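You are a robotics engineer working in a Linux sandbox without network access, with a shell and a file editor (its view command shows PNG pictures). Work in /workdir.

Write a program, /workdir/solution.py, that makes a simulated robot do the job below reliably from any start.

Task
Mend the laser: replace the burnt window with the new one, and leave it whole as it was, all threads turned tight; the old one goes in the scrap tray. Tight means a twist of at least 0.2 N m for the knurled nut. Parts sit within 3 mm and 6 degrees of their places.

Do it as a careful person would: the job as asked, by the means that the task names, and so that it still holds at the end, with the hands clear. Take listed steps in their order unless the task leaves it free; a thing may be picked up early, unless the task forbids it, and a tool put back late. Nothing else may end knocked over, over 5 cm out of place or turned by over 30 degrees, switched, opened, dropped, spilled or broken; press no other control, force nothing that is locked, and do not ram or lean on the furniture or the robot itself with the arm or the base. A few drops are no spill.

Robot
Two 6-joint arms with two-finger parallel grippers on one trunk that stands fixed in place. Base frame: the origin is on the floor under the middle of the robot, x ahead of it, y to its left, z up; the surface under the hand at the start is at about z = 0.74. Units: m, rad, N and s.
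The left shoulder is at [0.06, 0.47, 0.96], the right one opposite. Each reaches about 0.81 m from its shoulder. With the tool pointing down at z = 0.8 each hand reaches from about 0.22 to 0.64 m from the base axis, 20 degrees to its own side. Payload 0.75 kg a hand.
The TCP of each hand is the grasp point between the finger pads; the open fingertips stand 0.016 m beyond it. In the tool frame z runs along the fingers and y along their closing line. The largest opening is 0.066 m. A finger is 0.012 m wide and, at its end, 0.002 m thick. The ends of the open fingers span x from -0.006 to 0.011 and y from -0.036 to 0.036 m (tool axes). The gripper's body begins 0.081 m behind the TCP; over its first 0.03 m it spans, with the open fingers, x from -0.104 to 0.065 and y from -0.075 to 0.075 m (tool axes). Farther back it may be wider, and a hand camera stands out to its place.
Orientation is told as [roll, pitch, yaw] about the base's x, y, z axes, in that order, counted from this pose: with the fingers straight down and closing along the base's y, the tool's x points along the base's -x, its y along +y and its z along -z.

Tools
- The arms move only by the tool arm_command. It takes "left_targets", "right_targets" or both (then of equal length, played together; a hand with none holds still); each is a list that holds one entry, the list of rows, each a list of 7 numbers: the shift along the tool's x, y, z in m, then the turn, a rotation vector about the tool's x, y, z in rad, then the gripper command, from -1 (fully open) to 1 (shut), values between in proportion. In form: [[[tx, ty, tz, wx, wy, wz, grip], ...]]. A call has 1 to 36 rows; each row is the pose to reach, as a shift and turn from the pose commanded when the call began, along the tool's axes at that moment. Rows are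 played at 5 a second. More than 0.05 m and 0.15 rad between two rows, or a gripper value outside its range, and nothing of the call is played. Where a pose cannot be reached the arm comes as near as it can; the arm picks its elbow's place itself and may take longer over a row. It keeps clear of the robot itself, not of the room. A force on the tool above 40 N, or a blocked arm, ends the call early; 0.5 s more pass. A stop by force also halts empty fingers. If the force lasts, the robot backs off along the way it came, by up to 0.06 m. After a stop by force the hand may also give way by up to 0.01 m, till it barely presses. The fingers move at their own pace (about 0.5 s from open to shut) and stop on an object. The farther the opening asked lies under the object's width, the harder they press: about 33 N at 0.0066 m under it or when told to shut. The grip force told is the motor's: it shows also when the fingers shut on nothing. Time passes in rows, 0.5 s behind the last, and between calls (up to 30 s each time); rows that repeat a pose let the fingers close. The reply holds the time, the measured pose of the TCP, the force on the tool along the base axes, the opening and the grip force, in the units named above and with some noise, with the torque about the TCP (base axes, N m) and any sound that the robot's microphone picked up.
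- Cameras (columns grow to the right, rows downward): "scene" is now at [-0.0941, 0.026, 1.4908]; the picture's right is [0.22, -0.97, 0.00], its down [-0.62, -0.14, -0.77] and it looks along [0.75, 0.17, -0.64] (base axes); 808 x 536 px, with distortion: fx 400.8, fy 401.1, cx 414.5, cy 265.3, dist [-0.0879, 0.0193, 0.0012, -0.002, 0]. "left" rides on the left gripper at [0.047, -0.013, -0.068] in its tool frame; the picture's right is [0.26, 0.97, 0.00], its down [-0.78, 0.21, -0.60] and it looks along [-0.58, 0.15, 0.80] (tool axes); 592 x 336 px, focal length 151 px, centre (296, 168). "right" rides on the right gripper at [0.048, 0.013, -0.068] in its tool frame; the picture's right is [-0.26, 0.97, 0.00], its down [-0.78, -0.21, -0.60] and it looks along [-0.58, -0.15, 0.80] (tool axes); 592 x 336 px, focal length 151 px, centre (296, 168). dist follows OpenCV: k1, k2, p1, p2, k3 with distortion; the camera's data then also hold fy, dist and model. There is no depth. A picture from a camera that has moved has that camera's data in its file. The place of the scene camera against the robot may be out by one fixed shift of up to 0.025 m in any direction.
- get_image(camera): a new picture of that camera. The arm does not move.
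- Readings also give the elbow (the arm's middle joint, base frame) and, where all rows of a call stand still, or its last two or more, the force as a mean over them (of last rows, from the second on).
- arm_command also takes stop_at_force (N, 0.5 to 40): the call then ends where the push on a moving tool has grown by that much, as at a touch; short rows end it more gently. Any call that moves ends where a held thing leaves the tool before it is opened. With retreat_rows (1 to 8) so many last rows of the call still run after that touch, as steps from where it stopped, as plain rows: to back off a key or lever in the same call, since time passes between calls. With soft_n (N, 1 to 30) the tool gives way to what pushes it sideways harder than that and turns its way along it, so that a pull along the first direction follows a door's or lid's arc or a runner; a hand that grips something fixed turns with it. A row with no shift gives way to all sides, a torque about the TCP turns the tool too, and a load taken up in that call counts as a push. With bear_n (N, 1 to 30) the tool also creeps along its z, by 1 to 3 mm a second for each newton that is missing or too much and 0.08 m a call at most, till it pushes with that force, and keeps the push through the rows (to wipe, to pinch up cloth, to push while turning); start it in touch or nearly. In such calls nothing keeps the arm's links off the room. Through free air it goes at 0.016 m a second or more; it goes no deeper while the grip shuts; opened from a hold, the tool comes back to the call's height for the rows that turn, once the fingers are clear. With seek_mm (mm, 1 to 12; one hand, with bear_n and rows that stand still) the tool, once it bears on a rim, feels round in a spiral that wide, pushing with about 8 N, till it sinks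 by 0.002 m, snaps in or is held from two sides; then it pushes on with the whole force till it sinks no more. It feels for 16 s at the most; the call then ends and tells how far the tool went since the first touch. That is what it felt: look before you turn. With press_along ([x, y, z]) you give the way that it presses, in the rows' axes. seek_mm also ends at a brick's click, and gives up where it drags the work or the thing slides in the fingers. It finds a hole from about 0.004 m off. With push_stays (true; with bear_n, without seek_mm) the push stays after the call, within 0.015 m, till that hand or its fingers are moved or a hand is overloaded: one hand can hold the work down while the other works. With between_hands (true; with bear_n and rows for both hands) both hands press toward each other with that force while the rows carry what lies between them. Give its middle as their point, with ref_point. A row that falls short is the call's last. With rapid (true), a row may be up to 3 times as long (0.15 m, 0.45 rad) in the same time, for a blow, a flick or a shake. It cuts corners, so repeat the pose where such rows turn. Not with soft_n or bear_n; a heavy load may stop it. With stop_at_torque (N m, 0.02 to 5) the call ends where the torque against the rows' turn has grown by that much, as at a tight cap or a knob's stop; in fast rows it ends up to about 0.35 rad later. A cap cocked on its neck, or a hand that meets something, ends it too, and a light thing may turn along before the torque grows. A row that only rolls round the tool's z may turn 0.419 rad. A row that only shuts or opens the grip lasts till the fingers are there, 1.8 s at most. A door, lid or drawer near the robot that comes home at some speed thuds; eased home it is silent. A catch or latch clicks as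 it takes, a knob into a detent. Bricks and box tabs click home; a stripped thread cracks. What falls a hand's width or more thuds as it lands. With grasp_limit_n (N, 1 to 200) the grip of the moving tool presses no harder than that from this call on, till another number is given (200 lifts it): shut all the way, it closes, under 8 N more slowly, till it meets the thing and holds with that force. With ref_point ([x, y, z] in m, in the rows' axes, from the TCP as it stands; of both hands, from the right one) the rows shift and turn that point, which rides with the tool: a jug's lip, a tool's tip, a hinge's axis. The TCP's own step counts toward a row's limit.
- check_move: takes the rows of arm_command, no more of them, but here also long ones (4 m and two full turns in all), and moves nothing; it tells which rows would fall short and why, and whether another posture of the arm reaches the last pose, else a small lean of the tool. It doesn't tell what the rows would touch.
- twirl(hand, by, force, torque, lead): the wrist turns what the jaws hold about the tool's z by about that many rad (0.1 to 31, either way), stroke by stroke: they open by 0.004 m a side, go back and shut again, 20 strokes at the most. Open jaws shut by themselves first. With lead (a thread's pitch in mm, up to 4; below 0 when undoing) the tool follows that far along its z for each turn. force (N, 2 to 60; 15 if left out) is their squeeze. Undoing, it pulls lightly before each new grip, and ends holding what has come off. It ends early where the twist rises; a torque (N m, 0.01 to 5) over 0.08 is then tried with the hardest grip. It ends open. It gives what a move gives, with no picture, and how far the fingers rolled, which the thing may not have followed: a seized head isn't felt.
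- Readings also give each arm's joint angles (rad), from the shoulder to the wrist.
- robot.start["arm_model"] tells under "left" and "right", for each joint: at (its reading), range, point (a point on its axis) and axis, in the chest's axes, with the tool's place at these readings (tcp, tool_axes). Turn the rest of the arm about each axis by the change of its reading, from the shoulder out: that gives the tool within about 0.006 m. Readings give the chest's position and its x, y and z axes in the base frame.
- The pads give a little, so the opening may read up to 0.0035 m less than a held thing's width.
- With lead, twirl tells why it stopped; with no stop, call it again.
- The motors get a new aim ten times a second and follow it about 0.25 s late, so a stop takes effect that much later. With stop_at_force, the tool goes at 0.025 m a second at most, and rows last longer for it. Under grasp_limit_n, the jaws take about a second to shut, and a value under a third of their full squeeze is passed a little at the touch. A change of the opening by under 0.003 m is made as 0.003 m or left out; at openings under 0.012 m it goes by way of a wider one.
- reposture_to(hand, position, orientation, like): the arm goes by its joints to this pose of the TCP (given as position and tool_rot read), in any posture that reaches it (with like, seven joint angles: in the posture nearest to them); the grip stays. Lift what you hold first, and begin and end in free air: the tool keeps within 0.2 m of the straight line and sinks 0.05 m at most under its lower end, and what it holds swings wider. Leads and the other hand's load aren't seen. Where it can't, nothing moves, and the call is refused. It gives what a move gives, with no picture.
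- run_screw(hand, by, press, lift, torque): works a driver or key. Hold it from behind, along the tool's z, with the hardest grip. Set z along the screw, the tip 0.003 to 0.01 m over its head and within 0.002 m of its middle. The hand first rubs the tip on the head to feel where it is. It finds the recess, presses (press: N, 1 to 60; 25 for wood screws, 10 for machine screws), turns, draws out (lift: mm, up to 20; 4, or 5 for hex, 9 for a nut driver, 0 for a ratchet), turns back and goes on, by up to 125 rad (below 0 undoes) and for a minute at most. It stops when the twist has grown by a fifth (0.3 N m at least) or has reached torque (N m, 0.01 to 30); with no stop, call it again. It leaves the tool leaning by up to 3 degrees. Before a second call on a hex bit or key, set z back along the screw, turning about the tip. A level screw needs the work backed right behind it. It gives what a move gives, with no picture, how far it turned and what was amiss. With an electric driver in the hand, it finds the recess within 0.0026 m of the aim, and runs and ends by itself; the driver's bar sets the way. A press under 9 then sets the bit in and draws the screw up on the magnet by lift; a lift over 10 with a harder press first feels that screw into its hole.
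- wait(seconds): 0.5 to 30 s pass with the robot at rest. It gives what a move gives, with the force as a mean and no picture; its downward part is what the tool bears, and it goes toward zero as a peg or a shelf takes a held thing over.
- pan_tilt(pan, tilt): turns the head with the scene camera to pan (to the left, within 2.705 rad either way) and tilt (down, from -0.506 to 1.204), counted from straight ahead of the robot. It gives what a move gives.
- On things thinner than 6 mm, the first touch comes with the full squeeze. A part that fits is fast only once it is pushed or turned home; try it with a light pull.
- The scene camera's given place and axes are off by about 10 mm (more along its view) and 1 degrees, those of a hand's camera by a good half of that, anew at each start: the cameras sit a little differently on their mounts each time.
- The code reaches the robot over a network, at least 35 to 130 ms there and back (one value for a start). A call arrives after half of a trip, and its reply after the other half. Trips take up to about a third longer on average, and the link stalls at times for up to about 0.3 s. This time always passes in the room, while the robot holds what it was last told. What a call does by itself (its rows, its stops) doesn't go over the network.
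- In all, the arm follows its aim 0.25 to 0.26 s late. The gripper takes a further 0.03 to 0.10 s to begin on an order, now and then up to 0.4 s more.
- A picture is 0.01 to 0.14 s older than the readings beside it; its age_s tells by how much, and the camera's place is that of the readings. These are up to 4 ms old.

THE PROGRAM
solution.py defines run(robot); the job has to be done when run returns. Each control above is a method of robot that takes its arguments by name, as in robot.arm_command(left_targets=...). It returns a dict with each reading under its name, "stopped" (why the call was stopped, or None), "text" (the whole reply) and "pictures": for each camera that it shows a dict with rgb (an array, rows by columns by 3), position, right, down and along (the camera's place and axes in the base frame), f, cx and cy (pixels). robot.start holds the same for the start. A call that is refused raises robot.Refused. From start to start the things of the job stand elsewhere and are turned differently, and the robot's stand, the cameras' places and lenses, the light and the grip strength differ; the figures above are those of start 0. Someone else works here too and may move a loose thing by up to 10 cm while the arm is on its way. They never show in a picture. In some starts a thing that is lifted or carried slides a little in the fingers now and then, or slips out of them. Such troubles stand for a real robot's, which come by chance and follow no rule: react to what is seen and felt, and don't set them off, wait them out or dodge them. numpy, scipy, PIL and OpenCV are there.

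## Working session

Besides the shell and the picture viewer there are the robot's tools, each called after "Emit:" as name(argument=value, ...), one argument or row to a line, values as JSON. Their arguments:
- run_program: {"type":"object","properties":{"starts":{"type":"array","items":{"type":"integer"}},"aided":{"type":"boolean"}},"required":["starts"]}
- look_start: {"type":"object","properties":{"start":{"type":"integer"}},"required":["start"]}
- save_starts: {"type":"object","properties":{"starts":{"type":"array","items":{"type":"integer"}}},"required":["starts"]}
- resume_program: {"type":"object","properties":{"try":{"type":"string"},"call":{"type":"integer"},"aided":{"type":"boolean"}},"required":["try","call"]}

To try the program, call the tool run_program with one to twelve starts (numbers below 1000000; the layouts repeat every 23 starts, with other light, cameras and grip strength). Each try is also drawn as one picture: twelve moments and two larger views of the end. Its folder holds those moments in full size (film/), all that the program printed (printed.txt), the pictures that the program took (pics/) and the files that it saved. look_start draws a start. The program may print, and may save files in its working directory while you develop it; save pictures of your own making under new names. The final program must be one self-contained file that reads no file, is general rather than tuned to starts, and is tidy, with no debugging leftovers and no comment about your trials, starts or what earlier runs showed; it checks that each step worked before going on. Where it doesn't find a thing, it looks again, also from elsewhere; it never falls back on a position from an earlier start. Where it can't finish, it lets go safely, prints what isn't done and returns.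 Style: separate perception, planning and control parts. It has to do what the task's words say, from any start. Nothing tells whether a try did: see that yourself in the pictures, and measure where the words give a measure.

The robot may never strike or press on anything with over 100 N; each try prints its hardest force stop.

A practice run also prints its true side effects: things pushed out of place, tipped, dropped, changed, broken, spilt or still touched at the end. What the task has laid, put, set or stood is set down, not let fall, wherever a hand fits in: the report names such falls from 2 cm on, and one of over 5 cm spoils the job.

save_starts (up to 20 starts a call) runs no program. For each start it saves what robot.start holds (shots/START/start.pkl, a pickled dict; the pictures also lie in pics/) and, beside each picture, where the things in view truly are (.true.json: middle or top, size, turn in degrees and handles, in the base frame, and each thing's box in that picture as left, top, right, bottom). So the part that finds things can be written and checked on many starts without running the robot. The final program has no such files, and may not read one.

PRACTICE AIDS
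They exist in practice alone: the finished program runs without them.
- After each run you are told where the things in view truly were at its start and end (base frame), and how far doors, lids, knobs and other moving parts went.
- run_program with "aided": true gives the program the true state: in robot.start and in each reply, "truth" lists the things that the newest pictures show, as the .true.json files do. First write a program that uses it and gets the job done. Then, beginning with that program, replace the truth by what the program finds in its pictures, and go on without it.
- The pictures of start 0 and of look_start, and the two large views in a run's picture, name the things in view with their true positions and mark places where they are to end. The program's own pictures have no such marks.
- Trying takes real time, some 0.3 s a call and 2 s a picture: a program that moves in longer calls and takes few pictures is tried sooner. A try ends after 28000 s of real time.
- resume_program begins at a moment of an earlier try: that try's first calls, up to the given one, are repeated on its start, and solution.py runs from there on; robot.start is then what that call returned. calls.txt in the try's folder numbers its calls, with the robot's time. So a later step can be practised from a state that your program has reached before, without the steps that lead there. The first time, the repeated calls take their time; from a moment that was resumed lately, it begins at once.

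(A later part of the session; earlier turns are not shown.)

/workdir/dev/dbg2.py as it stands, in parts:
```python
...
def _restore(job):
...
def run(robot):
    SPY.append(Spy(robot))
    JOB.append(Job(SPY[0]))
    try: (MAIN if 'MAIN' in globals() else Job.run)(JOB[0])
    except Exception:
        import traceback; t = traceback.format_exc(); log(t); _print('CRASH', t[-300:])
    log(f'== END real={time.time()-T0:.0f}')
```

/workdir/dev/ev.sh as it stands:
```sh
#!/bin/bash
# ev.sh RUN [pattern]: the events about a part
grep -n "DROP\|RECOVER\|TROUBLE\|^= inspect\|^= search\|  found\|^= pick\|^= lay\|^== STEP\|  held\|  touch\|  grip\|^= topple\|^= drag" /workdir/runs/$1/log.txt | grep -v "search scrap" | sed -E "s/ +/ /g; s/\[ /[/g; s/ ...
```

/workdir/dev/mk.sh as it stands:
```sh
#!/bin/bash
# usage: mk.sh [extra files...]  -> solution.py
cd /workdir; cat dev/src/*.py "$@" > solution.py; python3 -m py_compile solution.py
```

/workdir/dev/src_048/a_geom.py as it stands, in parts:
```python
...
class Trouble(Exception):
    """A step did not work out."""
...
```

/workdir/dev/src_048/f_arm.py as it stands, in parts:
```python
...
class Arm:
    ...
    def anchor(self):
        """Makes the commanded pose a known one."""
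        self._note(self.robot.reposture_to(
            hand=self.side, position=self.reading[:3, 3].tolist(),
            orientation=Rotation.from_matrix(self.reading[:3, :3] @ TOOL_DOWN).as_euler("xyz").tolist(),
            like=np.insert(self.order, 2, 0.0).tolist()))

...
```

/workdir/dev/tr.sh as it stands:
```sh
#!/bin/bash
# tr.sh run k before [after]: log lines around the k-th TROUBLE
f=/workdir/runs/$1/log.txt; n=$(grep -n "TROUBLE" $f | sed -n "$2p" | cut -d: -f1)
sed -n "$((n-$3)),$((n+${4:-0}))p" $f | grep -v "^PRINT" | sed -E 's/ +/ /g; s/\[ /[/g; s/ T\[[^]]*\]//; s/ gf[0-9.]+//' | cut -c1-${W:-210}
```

Emit:
run_program(
  starts=[324,328,330,331,333],
  aided=true,
)

```text
start 324: the program ran to its end; ended at 367 s after 154 calls; force stops 0; side effects: none; picture: runs/050_start324/film.png
truly, at the start (base frame, m): new window middle [0.322, -0.173, 0.75], turned 57.0 degrees; air jet block middle [0.443, 0.01, 0.84], turned -90.0 degrees; copper nozzle middle [0.443, 0.01, 0.865], turned -90.0 degrees; knurled nut middle [0.443, 0.058, 0.868], turned -90.0 degrees; knurled nut middle [0.443, -0.038, 0.868], turned -90.0 degrees; burnt window middle [0.443, 0.01, 0.826], turned -90.0 degrees; scrap tray top [0.448, 0.28, 0.744], turned -90.0 degrees; clean pad middle [0.318, -0.115, 0.742], turned -92.0 degrees; scrap tray middle [0.448, 0.28, 0.755], turned -90.0 degrees
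truly, at the end (base frame, m): new window middle [0.481, -0.233, 0.746], turned -40.0 degrees; air jet block middle [0.443, 0.01, 0.84], turned -90.0 degrees; copper nozzle middle [0.443, 0.01, 0.865], turned -90.0 degrees; knurled nut middle [0.443, 0.058, 0.868], turned -90.0 degrees; knurled nut middle [0.443, -0.038, 0.868], turned -90.0 degrees; burnt window middle [0.443, 0.01, 0.826], turned -90.0 degrees; scrap tray top [0.448, 0.28, 0.744], turned -90.0 degrees; scrap tray middle [0.448, 0.28, 0.755], turned -90.0 degrees; clean pad middle [0.318, -0.115, 0.742], turned -92.0 degrees
dropped ('new ', [512.0, -231.0, 746.0], -24.0, 0)
seen tilt 0
dropped ('new ', [492.0, -211.0, 746.0], -7.0, 0)
seen tilt 0
dropped ('new ', [484.0, -235.0, 746.0], -32.0, 0)
seen tilt 0
dropped ('new ', [481.0, -233.0, 746.0], -40.0, 0)
seen tilt 0

start 328: the program ran to its end; ended at 403 s after 175 calls; force stops 0; side effects: none; picture: runs/050_start328/film.png
truly, at the start (base frame, m): new window middle [0.533, -0.06, 0.75], turned -177.0 degrees; air jet block middle [0.493, 0.11, 0.84], turned -90.0 degrees; copper nozzle middle [0.493, 0.11, 0.865], turned -90.0 degrees; knurled nut middle [0.493, 0.158, 0.868], turned -90.0 degrees; knurled nut middle [0.493, 0.062, 0.868], turned -90.0 degrees; burnt window middle [0.493, 0.11, 0.826], turned -90.0 degrees; scrap tray top [0.498, 0.38, 0.744], turned -90.0 degrees; clean pad middle [0.539, -0.105, 0.742], turned -58.0 degrees
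truly, at the end (base frame, m): new window middle [0.521, -0.242, 0.746], turned 136.0 degrees; air jet block middle [0.493, 0.11, 0.84], turned -90.0 degrees; copper nozzle middle [0.493, 0.11, 0.865], turned -90.0 degrees; knurled nut middle [0.493, 0.158, 0.868], turned -90.0 degrees; knurled nut middle [0.493, 0.062, 0.868], turned -90.0 degrees; burnt window middle [0.493, 0.11, 0.826], turned -90.0 degrees; scrap tray top [0.498, 0.38, 0.744], turned -90.0 degrees; scrap tray middle [0.498, 0.38, 0.755], turned -90.0 degrees
dropped ('new ', [521.0, -234.0, 746.0], -37.0, 0)
seen tilt 0
dropped ('new ', [520.0, -234.0, 746.0], 14.0, 0)
seen tilt 0
dropped ('new ', [524.0, -240.0, 746.0], 149.0, 0)
seen tilt 0
dropped ('new ', [521.0, -242.0, 746.0], 136.0, 0)
seen tilt 0

start 330: the program ran to its end; ended at 118 s after 51 calls; force stops 0; side effects: none; picture: runs/050_start330/film.png
truly, at the start (base frame, m): new window middle [0.517, -0.035, 0.746], turned 161.0 degrees; air jet block middle [0.443, 0.11, 0.84], turned -90.0 degrees; copper nozzle middle [0.443, 0.11, 0.865], turned -90.0 degrees; knurled nut middle [0.443, 0.158, 0.868], turned -90.0 degrees; knurled nut middle [0.443, 0.062, 0.868], turned -90.0 degrees; burnt window middle [0.443, 0.11, 0.826], turned -90.0 degrees; scrap tray top [0.448, 0.38, 0.744], turned -90.0 degrees; clean pad middle [0.428, -0.14, 0.742], turned -90.0 degrees; scrap tray middle [0.448, 0.38, 0.755], turned -90.0 degrees
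truly, at the end (base frame, m): new window middle [0.517, -0.035, 0.746], turned 161.0 degrees; air jet block middle [0.443, 0.11, 0.84], turned -90.0 degrees; copper nozzle middle [0.443, 0.11, 0.865], turned -90.0 degrees; knurled nut middle [0.443, 0.158, 0.868], turned -90.0 degrees; knurled nut middle [0.443, 0.062, 0.868], turned -90.0 degrees; burnt window middle [0.443, 0.11, 0.826], turned -90.0 degrees; scrap tray top [0.448, 0.38, 0.744], turned -90.0 degrees; scrap tray middle [0.448, 0.38, 0.755], turned -90.0 degrees; clean pad middle [0.428, -0.14, 0.742], turned -90.0 degrees

start 331: the program ran to its end; ended at 337 s after 146 calls; force stops 0; side effects: none; picture: runs/050_start331/film.png
truly, at the start (base frame, m): new window middle [0.34, -0.082, 0.746], turned -77.0 degrees; air jet block middle [0.443, 0.01, 0.84], turned -90.0 degrees; copper nozzle middle [0.443, 0.01, 0.865], turned -90.0 degrees; knurled nut middle [0.443, 0.058, 0.868], turned -90.0 degrees; knurled nut middle [0.443, -0.038, 0.868], turned -90.0 degrees; burnt window middle [0.443, 0.01, 0.826], turned -90.0 degrees; scrap tray top [0.448, 0.28, 0.744], turned -90.0 degrees; scrap tray middle [0.448, 0.28, 0.755], turned -90.0 degrees; clean pad middle [0.428, -0.24, 0.742], turned -90.0 degrees; leaflet middle [0.652, -0.024, 0.873], turned -96.0 degrees
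truly, at the end (base frame, m): new window middle [0.495, -0.23, 0.748], turned -45.0 degrees; air jet block middle [0.443, 0.01, 0.84], turned -90.0 degrees; copper nozzle middle [0.443, 0.01, 0.865], turned -90.0 degrees; knurled nut middle [0.443, 0.058, 0.868], turned -90.0 degrees; knurled nut middle [0.443, -0.038, 0.868], turned -90.0 degrees; burnt window middle [0.443, 0.01, 0.826], turned -90.0 degrees; scrap tray top [0.448, 0.28, 0.744], turned -90.0 degrees; scrap tray middle [0.448, 0.28, 0.755], turned -90.0 degrees; clean pad middle [0.404, -0.219, 0.742], turned -90.0 degrees
dropped ('new ', [494.0, -238.0, 749.0], -16.0, 2)
seen tilt 0
TROUBLE it slipped out of the fingers
dropped ('new ', [478.0, -229.0, 749.0], -36.0, 2)
seen tilt 0
dropped ('new ', [495.0, -230.0, 748.0], -45.0, 2)
seen tilt 0

start 333: the program ran to its end; ended at 366 s after 156 calls; force stops 0; side effects: none; picture: runs/050_start333/film.png
truly, at the start (base frame, m): new window middle [0.389, -0.183, 0.75], turned -59.0 degrees; air jet block middle [0.443, 0.01, 0.84], turned -90.0 degrees; copper nozzle middle [0.443, 0.01, 0.865], turned -90.0 degrees; knurled nut middle [0.443, 0.058, 0.868], turned -90.0 degrees; knurled nut middle [0.443, -0.038, 0.868], turned -90.0 degrees; burnt window middle [0.443, 0.01, 0.826], turned -90.0 degrees; scrap tray top [0.448, 0.28, 0.744], turned -90.0 degrees; clean pad middle [0.333, -0.21, 0.742], turned -111.0 degrees; scrap tray middle [0.448, 0.28, 0.755], turned -90.0 degrees; leaflet middle [0.745, -0.094, 0.873], turned -83.0 degrees
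truly, at the end (base frame, m): new window middle [0.493, -0.236, 0.746], turned -34.0 degrees; air jet block middle [0.443, 0.01, 0.84], turned -90.0 degrees; copper nozzle middle [0.443, 0.01, 0.865], turned -90.0 degrees; knurled nut middle [0.443, 0.058, 0.868], turned -90.0 degrees; knurled nut middle [0.443, -0.038, 0.868], turned -90.0 degrees; burnt window middle [0.443, 0.01, 0.826], turned -90.0 degrees; scrap tray top [0.448, 0.28, 0.744], turned -90.0 degrees; scrap tray middle [0.448, 0.28, 0.755], turned -90.0 degrees; clean pad middle [0.333, -0.21, 0.742], turned -111.0 degrees
dropped ('new ', [480.0, -239.0, 746.0], -1.0, 0)
seen tilt 0
dropped ('new ', [484.0, -243.0, 746.0], -28.0, 0)
seen tilt 0
dropped ('new ', [488.0, -241.0, 746.0], -37.0, 0)
seen tilt 0
dropped ('new ', [493.0, -236.0, 746.0], -34.0, 0)
seen tilt 0
```

```bash
cd /workdir; grep -lE "\('(new |burn|air |copp)', \[[^]]*\], -?[0-9.]+, (8[0-9]|9[0-9]|1[01][0-9])\)" runs/*/log.txt; python3 -m pyflakes --version
```

```text
runs/045_start123/log.txt
python3.13: No module named pyflakes
```

```bash
cd /workdir; dev/ev.sh 045_start123 | grep -n -B3 -A3 -E " (8[0-9]|9[0-9])\)" | head -30; ls runs/045_start123/state*
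```

```text
86-743: held [339.5 328.6 766.8] [-0.8 0.5 0.3] in [2.7 -0.1 18.6] [([341 330 782] -88 1)]
87-744:= pick left done in 11
88-748:!! TROUBLE in put_on: it slipped out of the fingers
89:810:= inspect [360. 153. 740.] [0. 0. -80.] -> None [([311 147 762] -145 90)]
90:831:= inspect [309. 141. 740.] [0. 0. -55.] -> [315. 134.3 755.2] [-35.6 -66.3 -48.2] [([311 147 762] -145 90)]
91:832:= search nozzle [315. 134.3 755.2] [-35.6 -66.3 -48.2] [([311 147 762] -145 90)]
92:888:= inspect [360. 153. 740.] [0. 0. -80.] -> None [([311 147 762] -145 90)]
93:906:= inspect [714. -24. 740.] [0. 0. 5.] -> [706.6 -16.3 757.1] [7.5 64. -9.5] [([311 147 762] -145 90)]
94:907:= search nozzle [706.6 -16.3 757.1] [7.5 64. -9.5] [([311 147 762] -145 90)]
95:969:= inspect [360. 153. 740.] [0. 0. -80.] -> None [([311 147 762] -145 90)]
96:977:= search nozzle [692.9 -38.3 740. ] [0. 0. -9.3] [([311 147 762] -145 90)]
97:1006:= inspect [714. -21. 740.] [0. 0. 5.] -> [706.6 -16.8 753.6] [7.1 65. -9.7] [([311 147 762] -145 90)]
98:1007:= search nozzle [706.6 -16.8 753.6] [7.1 65. -9.7] [([311 147 762] -145 90)]
99:1038:= inspect [714. -24. 740.] [0. 0. 5.] -> [706. -16.9 756.9] [6.7 64.6 -10. ] [([311 147 762] -145 90)]
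100:1039:= search nozzle [706. -16.9 756.9] [6.7 64.6 -10. ] [([311 147 762] -145 90)]
runs/045_start123/state04_450.py
runs/045_start123/state05_399.py
runs/045_start123/state06_340.py
runs/045_start123/state07_310.py
runs/045_start123/state08_279.py
runs/045_start123/state09_253.py
runs/045_start123/state10_159.py
runs/045_start123/state11_81.py
runs/045_start123/state12_44.py
```

```bash
cd /workdir; sed -n 744,752p runs/045_start123/log.txt | cut -c1-220; cat > dev/dbg6.py <<'EOF'
# practice only: resumes right after a slip
def MAIN(job):
    _restore(job); job.prepare = lambda: None
    for h in job.hands:
        h.arm.order = h.arm.aim = h.arm.angles; h.arm.anchor()
    name, step, part = job.steps[0]; first = [1]; job.hands[0].load = part; part.pose = None
    def again(part):
        if first: first.pop(); raise Trouble('resumed')
        return step(part)
    job.steps[0] = (name, again, part); job.run()
EOF
dev/mk.sh dev/dbg.py runs/045_start123/state04_450.py dev/dbg2.py dev/dbg6.py
```

```text
= pick left done in 11
#462 t877 arm l 10r [  6.4   1.6 -26.8] g1.00  p[335.3 337.1 806.8] r[-0.6 12.6 90. ] F[-0.9  1.9 -6.9] T[ 3. 23. -3.] w43.8 gf33.3  
#463 t880 arm l 13r [  21.9   -0.8 -100.6] g1.00  p[334.3 339.  908.1] r[-0.5 12.7 90. ] F[-1.  -0.9 -9.5] T[  6. -31.   4.] w43.8 gf33.2  
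#464 t883 arm l 16r [220.8 -68.2  48.8] g1.00  p[399.6 137.9 913.5] r[-1.6 12.7 89.3] F[ 2.4 -2.3  0.5] T[11. 12.  3.] w0.0 gf25.6 stopped in row 12 (left hand): the held thing left the tool; the commanded pose is now th
!! TROUBLE in put_on: it slipped out of the fingers
PRINT Could not yet put on the nozzle: it slipped out of the fingers.
#465 t885 arm l 2r [0. 0. 0.] g-1.00  p[399.6 138.  913.4] r[-1.6 12.7 89.3] F[ 1.3 -0.8  0.4] T[14.  8. -6.] w66.0 gf0.1  
#466 t886 arm r 2r [0. 0. 0.] g-1.00  p[ 287.4 -413.7 1058.4] r[3.4 1.7 1.5] F[ 0.  -0.4 -0.1] T[ 0.  2. -2.] w65.6 gf0.1  
#467 t888 arm l 7r [ 25.1 -44.4  -1.7] g-1.00  p[442.3 114.3 919.3] r[-2.1 13.  89. ] F[-3.5  2.9  0.1] T[ 4. 15.  0.] w66.0 gf0.0  
```

Emit:
resume_program(
  try="045_start123",
  call=464,
  aided=true,
)

```text
start 123: the program ran to its end; ended at 1746 s after 440 calls; force stops 0; side effects: none; picture: runs/051_start123/film.png
truly, at the start (base frame, m): new window middle [0.517, -0.035, 0.746], turned 161.0 degrees; air jet block middle [0.443, 0.11, 0.84], turned -90.0 degrees; copper nozzle middle [0.443, 0.11, 0.865], turned -90.0 degrees; knurled nut middle [0.443, 0.158, 0.868], turned -90.0 degrees; knurled nut middle [0.443, 0.062, 0.868], turned -90.0 degrees; burnt window middle [0.443, 0.11, 0.826], turned -90.0 degrees; scrap tray top [0.448, 0.38, 0.744], turned -90.0 degrees; clean pad middle [0.428, -0.14, 0.742], turned -90.0 degrees; scrap tray middle [0.448, 0.38, 0.755], turned -90.0 degrees
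truly, at the end (base frame, m): new window middle [0.444, 0.109, 0.826], turned -90.0 degrees; air jet block middle [0.444, 0.109, 0.84], turned -90.0 degrees; copper nozzle middle [0.444, 0.109, 0.865], turned 90.0 degrees; knurled nut middle [0.443, 0.158, 0.868], turned 15.0 degrees; knurled nut middle [0.443, 0.062, 0.868], turned 172.0 degrees; burnt window middle [0.447, 0.383, 0.75], turned -89.0 degrees; scrap tray top [0.448, 0.38, 0.744], turned -90.0 degrees; scrap tray middle [0.448, 0.38, 0.755], turned -90.0 degrees; clean pad middle [0.428, -0.14, 0.742], turned -90.0 degrees
Could not yet put on the nozzle: resumed.
The laser is mended, and the burnt window lies in the scrap tray.
```

```bash
cd /workdir; dev/ev.sh 051_start123 | head -16; rm -rf dev/src_052; cp -r dev/src dev/src_052; dev/mk.sh dev/dbg.py dev/dbg2.py
```

```text
4:== STEP put on the nozzle t=886 real=960
7:-- RECOVER state04_4
49:= inspect [363. 153. 740.] [0. 0. -80.] -> 0.92 [321.5 130.4 761.1] [-42.8 -83.6 -43.9] [([311 147 762] -145 90)]
50:= search nozzle [321.5 130.4 761.1] [-42.8 -83.6 -43.9] [([311 147 762] -145 90)]
231:= inspect [252. 144. 740.] [0. 0. 0.] -> 0.71 [255.8 156.3 751.4] [90.4 -2.5 -2.4] [([513 253 753] 96 0) ([254 146 753] 175 90)]
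232:= search right nut [255.8 156.3 751.4] [90.4 -2.5 -2.4] [([513 253 753] 96 0) ([254 146 753] 175 90)]
240: found [322.8 126.3 762. ] [-42.3 -84.2 -43.5] [([311 147 762] -145 90)]
246: found [320.1 126.5 763.1] [-42.1 -84.1 -43.7] [([311 147 762] -145 90)]
251:= topple left done in 11
282:= inspect [369. 138. 740.] [0. 0. -60.] -> 0.91 [329.3 109.7 739.5] [-1. -0.2 126.6] [([329 113 758] -143 0)]
283:= search nozzle [329.3 109.7 739.5] [-1. -0.2 126.6] [([329 113 758] -143 0)]
292: found [332.9 107.8 740.7] [-2.3 -0.5 126.8] [([329 113 758] -143 0)]
298: found [330.9 108.1 740.4] [-2.4 -0.1 126.5] [([329 113 758] -143 0)]
302: grip 43.8 [1. -0. 0.9] 2
306: held [329.2 107.9 758.6] [-2. 0.3 126.3] in [3. 0. 17.6] [([329 113 776] -143 0)]
307:= pick left done in 13
```

Emit:
run_program(
  starts=[335,336,337,338,339,340,341,342,343,344,345,346],
)

```text
start 335: the program ran to its end; ended at 1914 s after 1010 calls; force stops 0; side effects: none; picture: runs/052_start335/film.png
truly, at the start (base frame, m): new window middle [0.403, -0.287, 0.75], turned 90.0 degrees; air jet block middle [0.443, 0.01, 0.84], turned -90.0 degrees; copper nozzle middle [0.443, 0.01, 0.865], turned -90.0 degrees; knurled nut middle [0.443, 0.058, 0.868], turned -90.0 degrees; knurled nut middle [0.443, -0.038, 0.868], turned -90.0 degrees; burnt window middle [0.443, 0.01, 0.826], turned -90.0 degrees; scrap tray top [0.448, 0.28, 0.744], turned -90.0 degrees; clean pad middle [0.362, -0.259, 0.742], turned -77.0 degrees; scrap tray middle [0.448, 0.28, 0.755], turned -90.0 degrees; leaflet middle [0.697, -0.018, 0.873], turned -74.0 degrees
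truly, at the end (base frame, m): new window middle [0.443, 0.01, 0.826], turned 90.0 degrees; air jet block middle [0.443, 0.01, 0.84], turned -90.0 degrees; copper nozzle middle [0.444, 0.009, 0.865], turned -90.0 degrees; knurled nut middle [0.443, 0.058, 0.868], turned -154.0 degrees; knurled nut middle [0.443, -0.038, 0.868], turned -127.0 degrees; burnt window middle [0.45, 0.279, 0.75], turned -90.0 degrees; scrap tray top [0.448, 0.28, 0.744], turned -90.0 degrees; clean pad middle [0.362, -0.259, 0.742], turned -77.0 degrees; scrap tray middle [0.448, 0.28, 0.755], turned -90.0 degrees
Could not yet screw the left nut tight: it slipped out of the fingers.
Could not yet screw the left nut tight: the right arm did not get through.
Could not yet screw the right nut tight: the right nut is not where it was.
Could not yet screw the right nut tight: it slipped out of the fingers.
The laser is mended, and the burnt window lies in the scrap tray.

start 336: the program ran to its end; ended at 1641 s after 976 calls; force stops 0; side effects: none; picture: runs/052_start336/film.png
truly, at the start (base frame, m): new window middle [0.549, -0.061, 0.749], turned -98.0 degrees; air jet block middle [0.493, 0.11, 0.84], turned -90.0 degrees; copper nozzle middle [0.493, 0.11, 0.865], turned -90.0 degrees; knurled nut middle [0.493, 0.158, 0.868], turned -90.0 degrees; knurled nut middle [0.493, 0.062, 0.868], turned -90.0 degrees; burnt window middle [0.493, 0.11, 0.826], turned -90.0 degrees; scrap tray top [0.498, 0.38, 0.744], turned -90.0 degrees; scrap tray middle [0.498, 0.38, 0.755], turned -90.0 degrees; clean pad middle [0.487, -0.13, 0.742], turned -92.0 degrees
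truly, at the end (base frame, m): new window middle [0.494, 0.111, 0.826], turned -90.0 degrees; air jet block middle [0.494, 0.109, 0.84], turned -90.0 degrees; copper nozzle middle [0.494, 0.109, 0.865], turned -90.0 degrees; knurled nut middle [0.493, 0.062, 0.868], turned 21.0 degrees; knurled nut middle [0.493, 0.158, 0.868], turned 54.0 degrees; burnt window middle [0.5, 0.383, 0.75], turned -90.0 degrees; scrap tray top [0.498, 0.38, 0.744], turned -90.0 degrees; scrap tray middle [0.498, 0.38, 0.755], turned -90.0 degrees
Could not yet put on the new window: the new window does not sit right.
Could not yet put on the new window: the new window does not sit right.
Could not yet put on the air jet block: the air jet block sticks on the studs.
Could not yet screw the right nut tight: the right nut is not where it was.
The laser is mended, and the burnt window lies in the scrap tray.

start 337: the program ran to its end; ended at 1407 s after 758 calls; force stops 0; side effects: none; picture: runs/052_start337/film.png
truly, at the start (base frame, m): new window middle [0.423, -0.186, 0.749], turned 14.0 degrees; air jet block middle [0.443, 0.01, 0.84], turned -90.0 degrees; copper nozzle middle [0.443, 0.01, 0.865], turned -90.0 degrees; knurled nut middle [0.443, 0.058, 0.868], turned -90.0 degrees; knurled nut middle [0.443, -0.038, 0.868], turned -90.0 degrees; burnt window middle [0.443, 0.01, 0.826], turned -90.0 degrees; scrap tray top [0.448, 0.28, 0.744], turned -90.0 degrees; scrap tray middle [0.448, 0.28, 0.755], turned -90.0 degrees; clean pad middle [0.394, -0.285, 0.742], turned -125.0 degrees
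truly, at the end (base frame, m): new window middle [0.444, 0.009, 0.826], turned 90.0 degrees; air jet block middle [0.444, 0.01, 0.84], turned -90.0 degrees; copper nozzle middle [0.444, 0.009, 0.865], turned -90.0 degrees; knurled nut middle [0.443, 0.058, 0.868], turned 27.0 degrees; knurled nut middle [0.443, -0.038, 0.868], turned 61.0 degrees; burnt window middle [0.45, 0.28, 0.75], turned -90.0 degrees; scrap tray top [0.448, 0.28, 0.744], turned -90.0 degrees; clean pad middle [0.394, -0.285, 0.742], turned -125.0 degrees; scrap tray middle [0.448, 0.28, 0.755], turned -90.0 degrees
The laser is mended, and the burnt window lies in the scrap tray.

start 338: the program ran to its end; ended at 1533 s after 847 calls; force stops 0; side effects: none; picture: runs/052_start338/film.png
truly, at the start (base frame, m): new window middle [0.305, -0.217, 0.746], turned -38.0 degrees; air jet block middle [0.443, 0.01, 0.84], turned -90.0 degrees; copper nozzle middle [0.443, 0.01, 0.865], turned -90.0 degrees; knurled nut middle [0.443, 0.058, 0.868], turned -90.0 degrees; knurled nut middle [0.443, -0.038, 0.868], turned -90.0 degrees; burnt window middle [0.443, 0.01, 0.826], turned -90.0 degrees; scrap tray top [0.448, 0.28, 0.744], turned -90.0 degrees; clean pad middle [0.428, -0.24, 0.742], turned -90.0 degrees; scrap tray middle [0.448, 0.28, 0.755], turned -90.0 degrees
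truly, at the end (base frame, m): new window middle [0.444, 0.009, 0.826], turned -90.0 degrees; air jet block middle [0.444, 0.009, 0.84], turned -90.0 degrees; copper nozzle middle [0.444, 0.009, 0.865], turned -90.0 degrees; knurled nut middle [0.443, 0.058, 0.868], turned 28.0 degrees; knurled nut middle [0.443, -0.038, 0.868], turned 25.0 degrees; burnt window middle [0.451, 0.283, 0.75], turned -89.0 degrees; scrap tray top [0.447, 0.28, 0.744], turned -90.0 degrees; scrap tray middle [0.447, 0.28, 0.755], turned -90.0 degrees; clean pad middle [0.428, -0.24, 0.742], turned -90.0 degrees
Could not yet put on the new window: the new window is not where it was.
The laser is mended, and the burnt window lies in the scrap tray.

start 339: the program ran to its end; ended at 1348 s after 765 calls; force stops 0; side effects: none; picture: runs/052_start339/film.png
truly, at the start (base frame, m): new window middle [0.321, -0.063, 0.75], turned 114.0 degrees; air jet block middle [0.443, 0.01, 0.84], turned -90.0 degrees; copper nozzle middle [0.443, 0.01, 0.865], turned -90.0 degrees; knurled nut middle [0.443, 0.058, 0.868], turned -90.0 degrees; knurled nut middle [0.443, -0.038, 0.868], turned -90.0 degrees; burnt window middle [0.443, 0.01, 0.826], turned -90.0 degrees; scrap tray top [0.448, 0.28, 0.744], turned -90.0 degrees; clean pad middle [0.321, -0.112, 0.742], turned -89.0 degrees; scrap tray middle [0.448, 0.28, 0.755], turned -90.0 degrees
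truly, at the end (base frame, m): new window middle [0.442, 0.009, 0.826], turned 90.0 degrees; air jet block middle [0.444, 0.009, 0.84], turned -91.0 degrees; copper nozzle middle [0.444, 0.009, 0.865], turned -90.0 degrees; knurled nut middle [0.443, 0.058, 0.868], turned 28.0 degrees; knurled nut middle [0.443, -0.038, 0.868], turned 29.0 degrees; burnt window middle [0.452, 0.279, 0.75], turned -90.0 degrees; scrap tray top [0.447, 0.281, 0.744], turned -90.0 degrees; scrap tray middle [0.447, 0.281, 0.755], turned -90.0 degrees
The laser is mended, and the burnt window lies in the scrap tray.

start 340: the program ran to its end; ended at 1310 s after 723 calls; force stops 0; side effects: none; picture: runs/052_start340/film.png
truly, at the start (base frame, m): new window middle [0.302, -0.156, 0.746], turned -136.0 degrees; air jet block middle [0.443, 0.01, 0.84], turned -90.0 degrees; copper nozzle middle [0.443, 0.01, 0.865], turned -90.0 degrees; knurled nut middle [0.443, 0.058, 0.868], turned -90.0 degrees; knurled nut middle [0.443, -0.038, 0.868], turned -90.0 degrees; burnt window middle [0.443, 0.01, 0.826], turned -90.0 degrees; scrap tray top [0.448, 0.28, 0.744], turned -90.0 degrees; clean pad middle [0.428, -0.24, 0.742], turned -90.0 degrees; scrap tray middle [0.448, 0.28, 0.755], turned -90.0 degrees
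truly, at the end (base frame, m): new window middle [0.444, 0.009, 0.826], turned 90.0 degrees; air jet block middle [0.444, 0.009, 0.84], turned -90.0 degrees; copper nozzle middle [0.444, 0.009, 0.865], turned -90.0 degrees; knurled nut middle [0.443, 0.058, 0.868], turned 30.0 degrees; knurled nut middle [0.443, -0.038, 0.868], turned 29.0 degrees; burnt window middle [0.451, 0.281, 0.75], turned -90.0 degrees; scrap tray top [0.448, 0.28, 0.744], turned -90.0 degrees; scrap tray middle [0.448, 0.28, 0.755], turned -90.0 degrees; clean pad middle [0.428, -0.24, 0.742], turned -90.0 degrees
The laser is mended, and the burnt window lies in the scrap tray.

start 341: the program ran to its end; ended at 1393 s after 757 calls; force stops 0; side effects: none; picture: runs/052_start341/film.png
truly, at the start (base frame, m): new window middle [0.292, -0.016, 0.746], turned -58.0 degrees; air jet block middle [0.443, 0.01, 0.84], turned -90.0 degrees; copper nozzle middle [0.443, 0.01, 0.865], turned -90.0 degrees; knurled nut middle [0.443, 0.058, 0.868], turned -90.0 degrees; knurled nut middle [0.443, -0.038, 0.868], turned -90.0 degrees; burnt window middle [0.443, 0.01, 0.826], turned -90.0 degrees; scrap tray top [0.448, 0.28, 0.744], turned -90.0 degrees; clean pad middle [0.428, -0.24, 0.742], turned -90.0 degrees; scrap tray middle [0.448, 0.28, 0.755], turned -90.0 degrees
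truly, at the end (base frame, m): new window middle [0.444, 0.009, 0.826], turned 90.0 degrees; air jet block middle [0.444, 0.009, 0.84], turned -90.0 degrees; copper nozzle middle [0.444, 0.009, 0.865], turned -90.0 degrees; knurled nut middle [0.443, 0.058, 0.868], turned 27.0 degrees; knurled nut middle [0.443, -0.038, 0.868], turned 27.0 degrees; burnt window middle [0.449, 0.28, 0.75], turned -90.0 degrees; scrap tray top [0.448, 0.28, 0.744], turned -90.0 degrees; scrap tray middle [0.448, 0.28, 0.755], turned -90.0 degrees; clean pad middle [0.428, -0.24, 0.742], turned -90.0 degrees
The laser is mended, and the burnt window lies in the scrap tray.

start 342: the program ran to its end; ended at 1100 s after 617 calls; force stops 0; side effects: none; picture: runs/052_start342/film.png
truly, at the start (base frame, m): new window middle [0.312, -0.013, 0.746], turned -138.0 degrees; air jet block middle [0.443, 0.11, 0.84], turned -90.0 degrees; copper nozzle middle [0.443, 0.11, 0.865], turned -90.0 degrees; knurled nut middle [0.443, 0.158, 0.868], turned -90.0 degrees; knurled nut middle [0.443, 0.062, 0.868], turned -90.0 degrees; burnt window middle [0.443, 0.11, 0.826], turned -90.0 degrees; scrap tray top [0.448, 0.38, 0.744], turned -90.0 degrees; scrap tray middle [0.448, 0.38, 0.755], turned -90.0 degrees; clean pad middle [0.428, -0.14, 0.742], turned -90.0 degrees
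truly, at the end (base frame, m): new window middle [0.443, 0.109, 0.826], turned 90.0 degrees; air jet block middle [0.444, 0.109, 0.84], turned -90.0 degrees; copper nozzle middle [0.444, 0.11, 0.865], turned -90.0 degrees; knurled nut middle [0.443, 0.158, 0.868], turned 14.0 degrees; knurled nut middle [0.443, 0.062, 0.868], turned 11.0 degrees; burnt window middle [0.451, 0.381, 0.75], turned -90.0 degrees; scrap tray top [0.448, 0.38, 0.744], turned -90.0 degrees; scrap tray middle [0.448, 0.38, 0.755], turned -90.0 degrees; clean pad middle [0.428, -0.14, 0.742], turned -90.0 degrees
The laser is mended, and the burnt window lies in the scrap tray.

start 343: the program ran to its end; ended at 1138 s after 607 calls; force stops 0; side effects: none; picture: runs/052_start343/film.png
truly, at the start (base frame, m): new window middle [0.333, -0.001, 0.75], turned -123.0 degrees; air jet block middle [0.493, 0.11, 0.84], turned -90.0 degrees; copper nozzle middle [0.493, 0.11, 0.865], turned -90.0 degrees; knurled nut middle [0.493, 0.158, 0.868], turned -90.0 degrees; knurled nut middle [0.493, 0.062, 0.868], turned -90.0 degrees; burnt window middle [0.493, 0.11, 0.826], turned -90.0 degrees; scrap tray top [0.498, 0.38, 0.744], turned -90.0 degrees; clean pad middle [0.337, -0.055, 0.742], turned -94.0 degrees
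truly, at the end (base frame, m): new window middle [0.493, 0.11, 0.826], turned -90.0 degrees; air jet block middle [0.494, 0.109, 0.84], turned -90.0 degrees; copper nozzle middle [0.371, 0.237, 0.754], turned -82.0 degrees; knurled nut middle [0.429, 0.348, 0.753], turned -130.0 degrees; knurled nut middle [0.381, 0.358, 0.753], turned 132.0 degrees; burnt window middle [0.5, 0.38, 0.75], turned -90.0 degrees; scrap tray top [0.498, 0.38, 0.744], turned -90.0 degrees; scrap tray middle [0.498, 0.38, 0.755], turned -90.0 degrees
Could not yet take off the nozzle: it slipped out of the fingers.
Could not yet put on the nozzle: it slipped out of the fingers.
Could not yet put on the nozzle: the nozzle is not where it was.
Could not yet put on the nozzle: the nozzle is not where it was.
Could not yet put on the nozzle: the nozzle is not where it was.
Could not yet put on the nozzle: the nozzle is not where it was.
Stopped: the nozzle is not where it was. Not done: put on the nozzle; screw the left nut tight; screw the right nut tight; leave the burnt window in the scrap tray.

start 344: the program ran to its end; ended at 1089 s after 552 calls; force stops 0; side effects: none; picture: runs/052_start344/film.png
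truly, at the start (base frame, m): new window middle [0.438, -0.294, 0.75], turned 135.0 degrees; air jet block middle [0.443, 0.01, 0.84], turned -90.0 degrees; copper nozzle middle [0.443, 0.01, 0.865], turned -90.0 degrees; knurled nut middle [0.443, 0.058, 0.868], turned -90.0 degrees; knurled nut middle [0.443, -0.038, 0.868], turned -90.0 degrees; burnt window middle [0.443, 0.01, 0.826], turned -90.0 degrees; scrap tray top [0.448, 0.28, 0.744], turned -90.0 degrees; clean pad middle [0.409, -0.257, 0.742], turned -104.0 degrees; scrap tray middle [0.448, 0.28, 0.755], turned -90.0 degrees
truly, at the end (base frame, m): new window middle [0.304, -0.025, 0.746], turned 89.0 degrees; air jet block middle [0.36, 0.096, 0.747], turned -128.0 degrees; copper nozzle middle [0.334, 0.32, 0.758], turned -88.0 degrees; knurled nut middle [0.405, 0.432, 0.753], turned -73.0 degrees; knurled nut middle [0.344, -0.145, 0.753], turned -169.0 degrees; burnt window middle [0.443, 0.01, 0.826], turned -90.0 degrees; scrap tray top [0.448, 0.28, 0.744], turned -90.0 degrees; clean pad middle [0.409, -0.257, 0.742], turned -104.0 degrees; scrap tray middle [0.448, 0.28, 0.755], turned -90.0 degrees
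Could not yet take off the air jet block: the air jet block is not on the laser.
Could not yet take off the air jet block: the air jet block is not where it was.
Could not yet take off the air jet block: the air jet block is not where it was.
Could not yet take off the air jet block: the air jet block is not where it was.
Could not yet take off the air jet block: the air jet block is not where it was.
Stopped: the air jet block is not where it was. Not done: take off the air jet block; put the burnt window into the scrap tray; put on the new window; put on the air jet block; put on the nozzle; screw the left nut tight; screw the right nut tight; leave the burnt window in the scrap tray.

start 345: the program ran to its end; ended at 1438 s after 814 calls; force stops 0; side effects: none; picture: runs/052_start345/film.png
truly, at the start (base frame, m): new window middle [0.55, -0.143, 0.746], turned 44.0 degrees; air jet block middle [0.443, 0.01, 0.84], turned -90.0 degrees; copper nozzle middle [0.443, 0.01, 0.865], turned -90.0 degrees; knurled nut middle [0.443, 0.058, 0.868], turned -90.0 degrees; knurled nut middle [0.443, -0.038, 0.868], turned -90.0 degrees; burnt window middle [0.443, 0.01, 0.826], turned -90.0 degrees; scrap tray top [0.448, 0.28, 0.744], turned -90.0 degrees; scrap tray middle [0.448, 0.28, 0.755], turned -90.0 degrees; clean pad middle [0.428, -0.24, 0.742], turned -90.0 degrees
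truly, at the end (base frame, m): new window middle [0.442, 0.01, 0.826], turned -90.0 degrees; air jet block middle [0.443, 0.01, 0.84], turned -90.0 degrees; copper nozzle middle [0.444, 0.01, 0.865], turned -90.0 degrees; knurled nut middle [0.443, 0.058, 0.868], turned -166.0 degrees; knurled nut middle [0.443, -0.038, 0.868], turned 28.0 degrees; burnt window middle [0.452, 0.28, 0.75], turned -90.0 degrees; scrap tray top [0.448, 0.28, 0.744], turned -90.0 degrees; scrap tray middle [0.448, 0.28, 0.755], turned -90.0 degrees; clean pad middle [0.428, -0.24, 0.742], turned -90.0 degrees
Could not yet put on the air jet block: the air jet block is not where it was.
Could not yet put on the air jet block: it slipped out of the fingers.
The laser is mended, and the burnt window lies in the scrap tray.

start 346: the program ran to its end; ended at 1343 s after 746 calls; force stops 1, the hardest at 40 N; side effects: none; picture: runs/052_start346/film.png
truly, at the start (base frame, m): new window middle [0.503, -0.221, 0.75], turned -97.0 degrees; air jet block middle [0.443, 0.01, 0.84], turned -90.0 degrees; copper nozzle middle [0.443, 0.01, 0.865], turned -90.0 degrees; knurled nut middle [0.443, 0.058, 0.868], turned -90.0 degrees; knurled nut middle [0.443, -0.038, 0.868], turned -90.0 degrees; burnt window middle [0.443, 0.01, 0.826], turned -90.0 degrees; scrap tray top [0.448, 0.28, 0.744], turned -90.0 degrees; clean pad middle [0.451, -0.198, 0.742], turned -79.0 degrees; scrap tray middle [0.448, 0.28, 0.755], turned -90.0 degrees
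truly, at the end (base frame, m): new window middle [0.444, 0.009, 0.826], turned -90.0 degrees; air jet block middle [0.444, 0.009, 0.84], turned -90.0 degrees; copper nozzle middle [0.444, 0.009, 0.865], turned -90.0 degrees; knurled nut middle [0.443, 0.058, 0.868], turned 28.0 degrees; knurled nut middle [0.443, -0.038, 0.868], turned 31.0 degrees; burnt window middle [0.449, 0.281, 0.75], turned -90.0 degrees; scrap tray top [0.448, 0.28, 0.744], turned -90.0 degrees; scrap tray middle [0.448, 0.28, 0.755], turned -90.0 degrees; clean pad middle [0.451, -0.198, 0.742], turned -79.0 degrees
The laser is mended, and the burnt window lies in the scrap tray.
```

```bash
cd /workdir; for s in 344 343; do echo "--- $s"; dev/ev.sh 052_start$s | sed -n '/TROUBLE/,$p' | sed 's/ \[\]$//' | head -42; done; dev/tr.sh 052_start344 1 14 14
```

```text
--- 344
479:!! TROUBLE in lift_off: the air jet block is not on the laser
482:-- RECOVER state08_342
610:= inspect [312. 36. 740.] [0. 0. -40.] -> 0.77 [367.3 89. 763.5] [112.8 -38.5 99.4]
611:= search air jet block [367.3 89. 763.5] [112.8 -38.5 99.4]
621:= search new window [303.9 -27.2 740. ] [0. 0. -1.5]
630:!! TROUBLE in _find: the air jet block is not where it was
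633:-- RECOVER state08_392
733:= inspect [315. 36. 740.] [0. 0. -35.] -> 0.76 [367.2 89.2 762.1] [113.6 -38.6 98.5]
734:= search air jet block [367.2 89.2 762.1] [113.6 -38.6 98.5]
744:= search new window [303.9 -27.2 740. ] [0. 0. -1.5]
753:!! TROUBLE in _find: the air jet block is not where it was
756:-- RECOVER state08_431
856:= inspect [315. 36. 740.] [0. 0. -35.] -> 0.73 [368.1 87.8 763.3] [113.4 -38.8 98.6]
857:= search air jet block [368.1 87.8 763.3] [113.4 -38.8 98.6]
867:= search new window [303.9 -27.2 740. ] [0. 0. -1.5]
876:!! TROUBLE in _find: the air jet block is not where it was
879:-- RECOVER state08_470
979:= inspect [315. 36. 740.] [0. 0. -35.] -> 0.76 [367. 88.8 763.3] [113.7 -38.8 98.8]
980:= search air jet block [367. 88.8 763.3] [113.7 -38.8 98.8]
990:= search new window [304. -27.2 740. ] [0. 0. -1.5]
999:!! TROUBLE in _find: the air jet block is not where it was
1002:-- RECOVER state08_509
1102:= inspect [315. 36. 740.] [0. 0. -40.] -> 0.75 [367.8 87.9 762.8] [113.7 -38.2 98.2]
1103:= search air jet block [367.8 87.9 762.8] [113.7 -38.2 98.2]
1113:= search new window [303.9 -27.2 740. ] [0. 0. -1.5]
1122:!! TROUBLE in _find: the air jet block is not where it was
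--- 343
372:!! TROUBLE in lay: it slipped out of the fingers
375:-- RECOVER state09_267
403:= inspect [360. 279. 740.] [0. 0. 45.] -> 0.93 [357.5 282.7 762.3] [128.6 52.4 -75.4]
404:= search nozzle [357.5 282.7 762.3] [128.6 52.4 -75.4]
527:= inspect [363. 354. 740.] [0. 0. 0.] -> 0.71 [380.1 358.1 740.9] [-0.2 0.9 -0. ]
528:= search left nut [380.1 358.1 740.9] [-0.2 0.9 -0. ]
636:= inspect [363. 354. 740.] [0. 0. 0.] -> 0.66 [379.5 357.5 742.2] [0.1 0.6 -0.1]
637:= search right nut [379.5 357.5 742.2] [0.1 0.6 -0.1]
645: found [356.5 283. 762.1] [128.4 52.3 -75.6]
650: found [356.8 283.5 762.6] [128.3 52.7 -75.6]
655:= topple left done in 11
661:= search nozzle [379.5 304.2 740. ] [0. 0. 43.]
667: found [379.8 303.3 739.5] [-0. 0.1 44. ]
675: found [379.8 303.9 739.4] [-0.4 0.3 44.2]
682: grip 43.9 [1.5 -0.5 0.1] 5
686: held [381.9 302.5 761.4] [-0.5 -0.1 44.4] in [-6.4 -0.1 15.3]
687:= pick left done in 13
694: held [381.8 157.9 773.3] [-4.7 -0.5 -0.2] in [-6.2 -0.1 16.5]
699: touch 0.7 2
704: found [383.6 158.8 740.5] [0.3 0. -0.1]
705:= lay left done in 11
707:== STEP take off the air jet block t=704 real=826
725: grip 43.4 [-0.3 0.3 -0.3] 3
728: held [493.8 111.6 832.9] [0.4 -0.1 0.4] in [2.4 -0. 20.7]
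736: held [493.8 111.8 884.1] [-0.2 -0.2 0.3] in [2.4 -0.2 20.7]
745: held [300.9 166.9 774. ] [-0.4 -0.7 -0.4] in [2.5 -0.1 20.7]
750: touch -0.5 2
755: found [303.7 169.4 739.1] [0.4 -0.5 0.5]
756:= lay left done in 12
758:== STEP put the burnt window into the scrap tray t=760 real=893
776: grip 43.4 [0.3 0.2 -0.5] 3
779: held [493.2 111.5 819.9] [0.5 0.1 0.3] in [2.4 -0.1 21.5]
788: held [493.6 112. 881.9] [-0.3 -0. 0.7] in [2.3 -0.1 21.6]
797: held [502.8 383.4 798.1] [0.2 -0.8 0.9] in [0.9 -0.1 26.6]
799: found [498.7 382. 734.3] [-0.1 -0.2 0.5]
803: held [500.4 379.7 774.6] [-0. -0.2 0.3] in [1. -0.1 26.5]
808: touch -0.6 2
813: found [501.1 381. 743.6] [-0.1 -0.5 0.5]
814:= lay left done in 8
815:= lay_in_tray left done in 14
817:== STEP put on the new window t=822 real=972
825: found [333.7 1.3 743.8] [0.1 -0.2 -32.4]
#333 t587 arm l 2r [0. 0. 0.] g-1.00 p[324.5 342. 793.6] r[-2.2 13.8 90.6] F[1.3 -2.2 -1.2] w65.7 
#334 t589 arm l 10r [6.9 -5.1 -23.8] g-1.00 p[326. 342.4 816.9] r[-2.3 13.6 90.3] F[-3.1 0. -3.3] w65.7 
#335 t592 arm l 12r [22.9 -4.7 -92.3] g-1.00 p[325.9 342.4 913. ] r[-2.5 13.9 90. ] F[-3.1 1.4 -2.9] w65.7 
#336 t598 arm l 25r [317.9 -107. 83.8] g-1.00 p[440.5 17.2 903.7] r[-1.2 11.8 90.4] F[-6.8 8.5 -2.6] w65.7 
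#337 image left
 fit 0.66 318 [-0. 0. 0.2] [0. -0.1 0.2]
 sight True twist [-1.6 1.8 -1.1] offset [0.4 -1. 4.8]
#338 t601 arm l 11r [-9.3 0.4 41. ] g-1.00 p[440.1 16.8 862.2] r[-1.3 12.2 90.2] F[-3. 3.6 0.1] w65.7 
#339 t601 arm l 1r [1.7 -1.6 -4.9] g-1.00 p[440.7 16.1 866. ] r[-1.3 12.3 90.2] F[-9.7 10.3 -3.6] w65.7 
#340 t602 arm l 1r [0.1 -0.9 -1.1] g-1.00 p[442.1 15.3 871.7] r[-1.4 12.4 90.5] F[-12.5 13.7 -2.1] w65.7 
 settle True 2 [0.2 0.2 -2.4] [-0.4 -0.4 -0. ] st 0.568
#341 image left
 fit 0.59 281 [-0.1 0.1 -0.2] [-0.2 0.4 -0.6]
 sight True twist [-1.5 1.7 -0.9] offset [0.6 -1.5 5.4]
!! TROUBLE in lift_off: the air jet block is not on the laser
#342 t603 arm l 1r [0. 0. 0.] g-1.00 p[442.3 15.1 872.2] r[-1.5 12.4 90.5] F[-12.3 13.3 -2.2] w65.7 
-- RECOVER state08_342
#343 t604 arm l 2r [0. 0. 0.] g-1.00 p[442.6 14.8 872.4] r[-1.5 12.4 90.5] F[-11. 11.9 -1.9] w65.7 
#344 t607 arm l 9r [9. -1.2 -41.6] g-1.00 p[441.6 17.1 901.6] r[-0.9 11.7 90.7] F[-4.4 4.2 -4.6] w65.7 
#345 t608 arm r 2r [0. 0. 0.] g-1.00 p[286.4 -409.8 1053. ] r[0.7 -3.9 -2.5] F[1. 2. 0.9] w66.0 
#346 image left
 fit 0.82 220 [0.3 -0.1 0.2] [-0.2 -0.6 -0.3]
 sight True twist [-1.7 1.8 -1.1] offset [0.8 -0.9 5.7]
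 fit 0.63 114 [-0.6 0.3 0. ] [1.3 -2. -11.1]
 seated False
#347 t610 arm l 4r [2.4 0.6 -4.4] g-1.00 p[442.7 15.1 911. ] r[-1.4 12.4 90.2] F[-4.3 4.8 -3.6] w65.7 
#348 t612 arm l 10r [1.3 9.1 -57.5] g-1.00 p[431.7 26.9 969.7] r[-1.8 12.5 90.4] F[7.4 -6.2 2.9] w65.7 
#349 t614 arm l 6r [-15.3 2.6 58.6] g-1.00 p[431.1 26.7 916. ] r[-2.1 13. 89.9] F[7. -7.9 4.2] w65.7 
```

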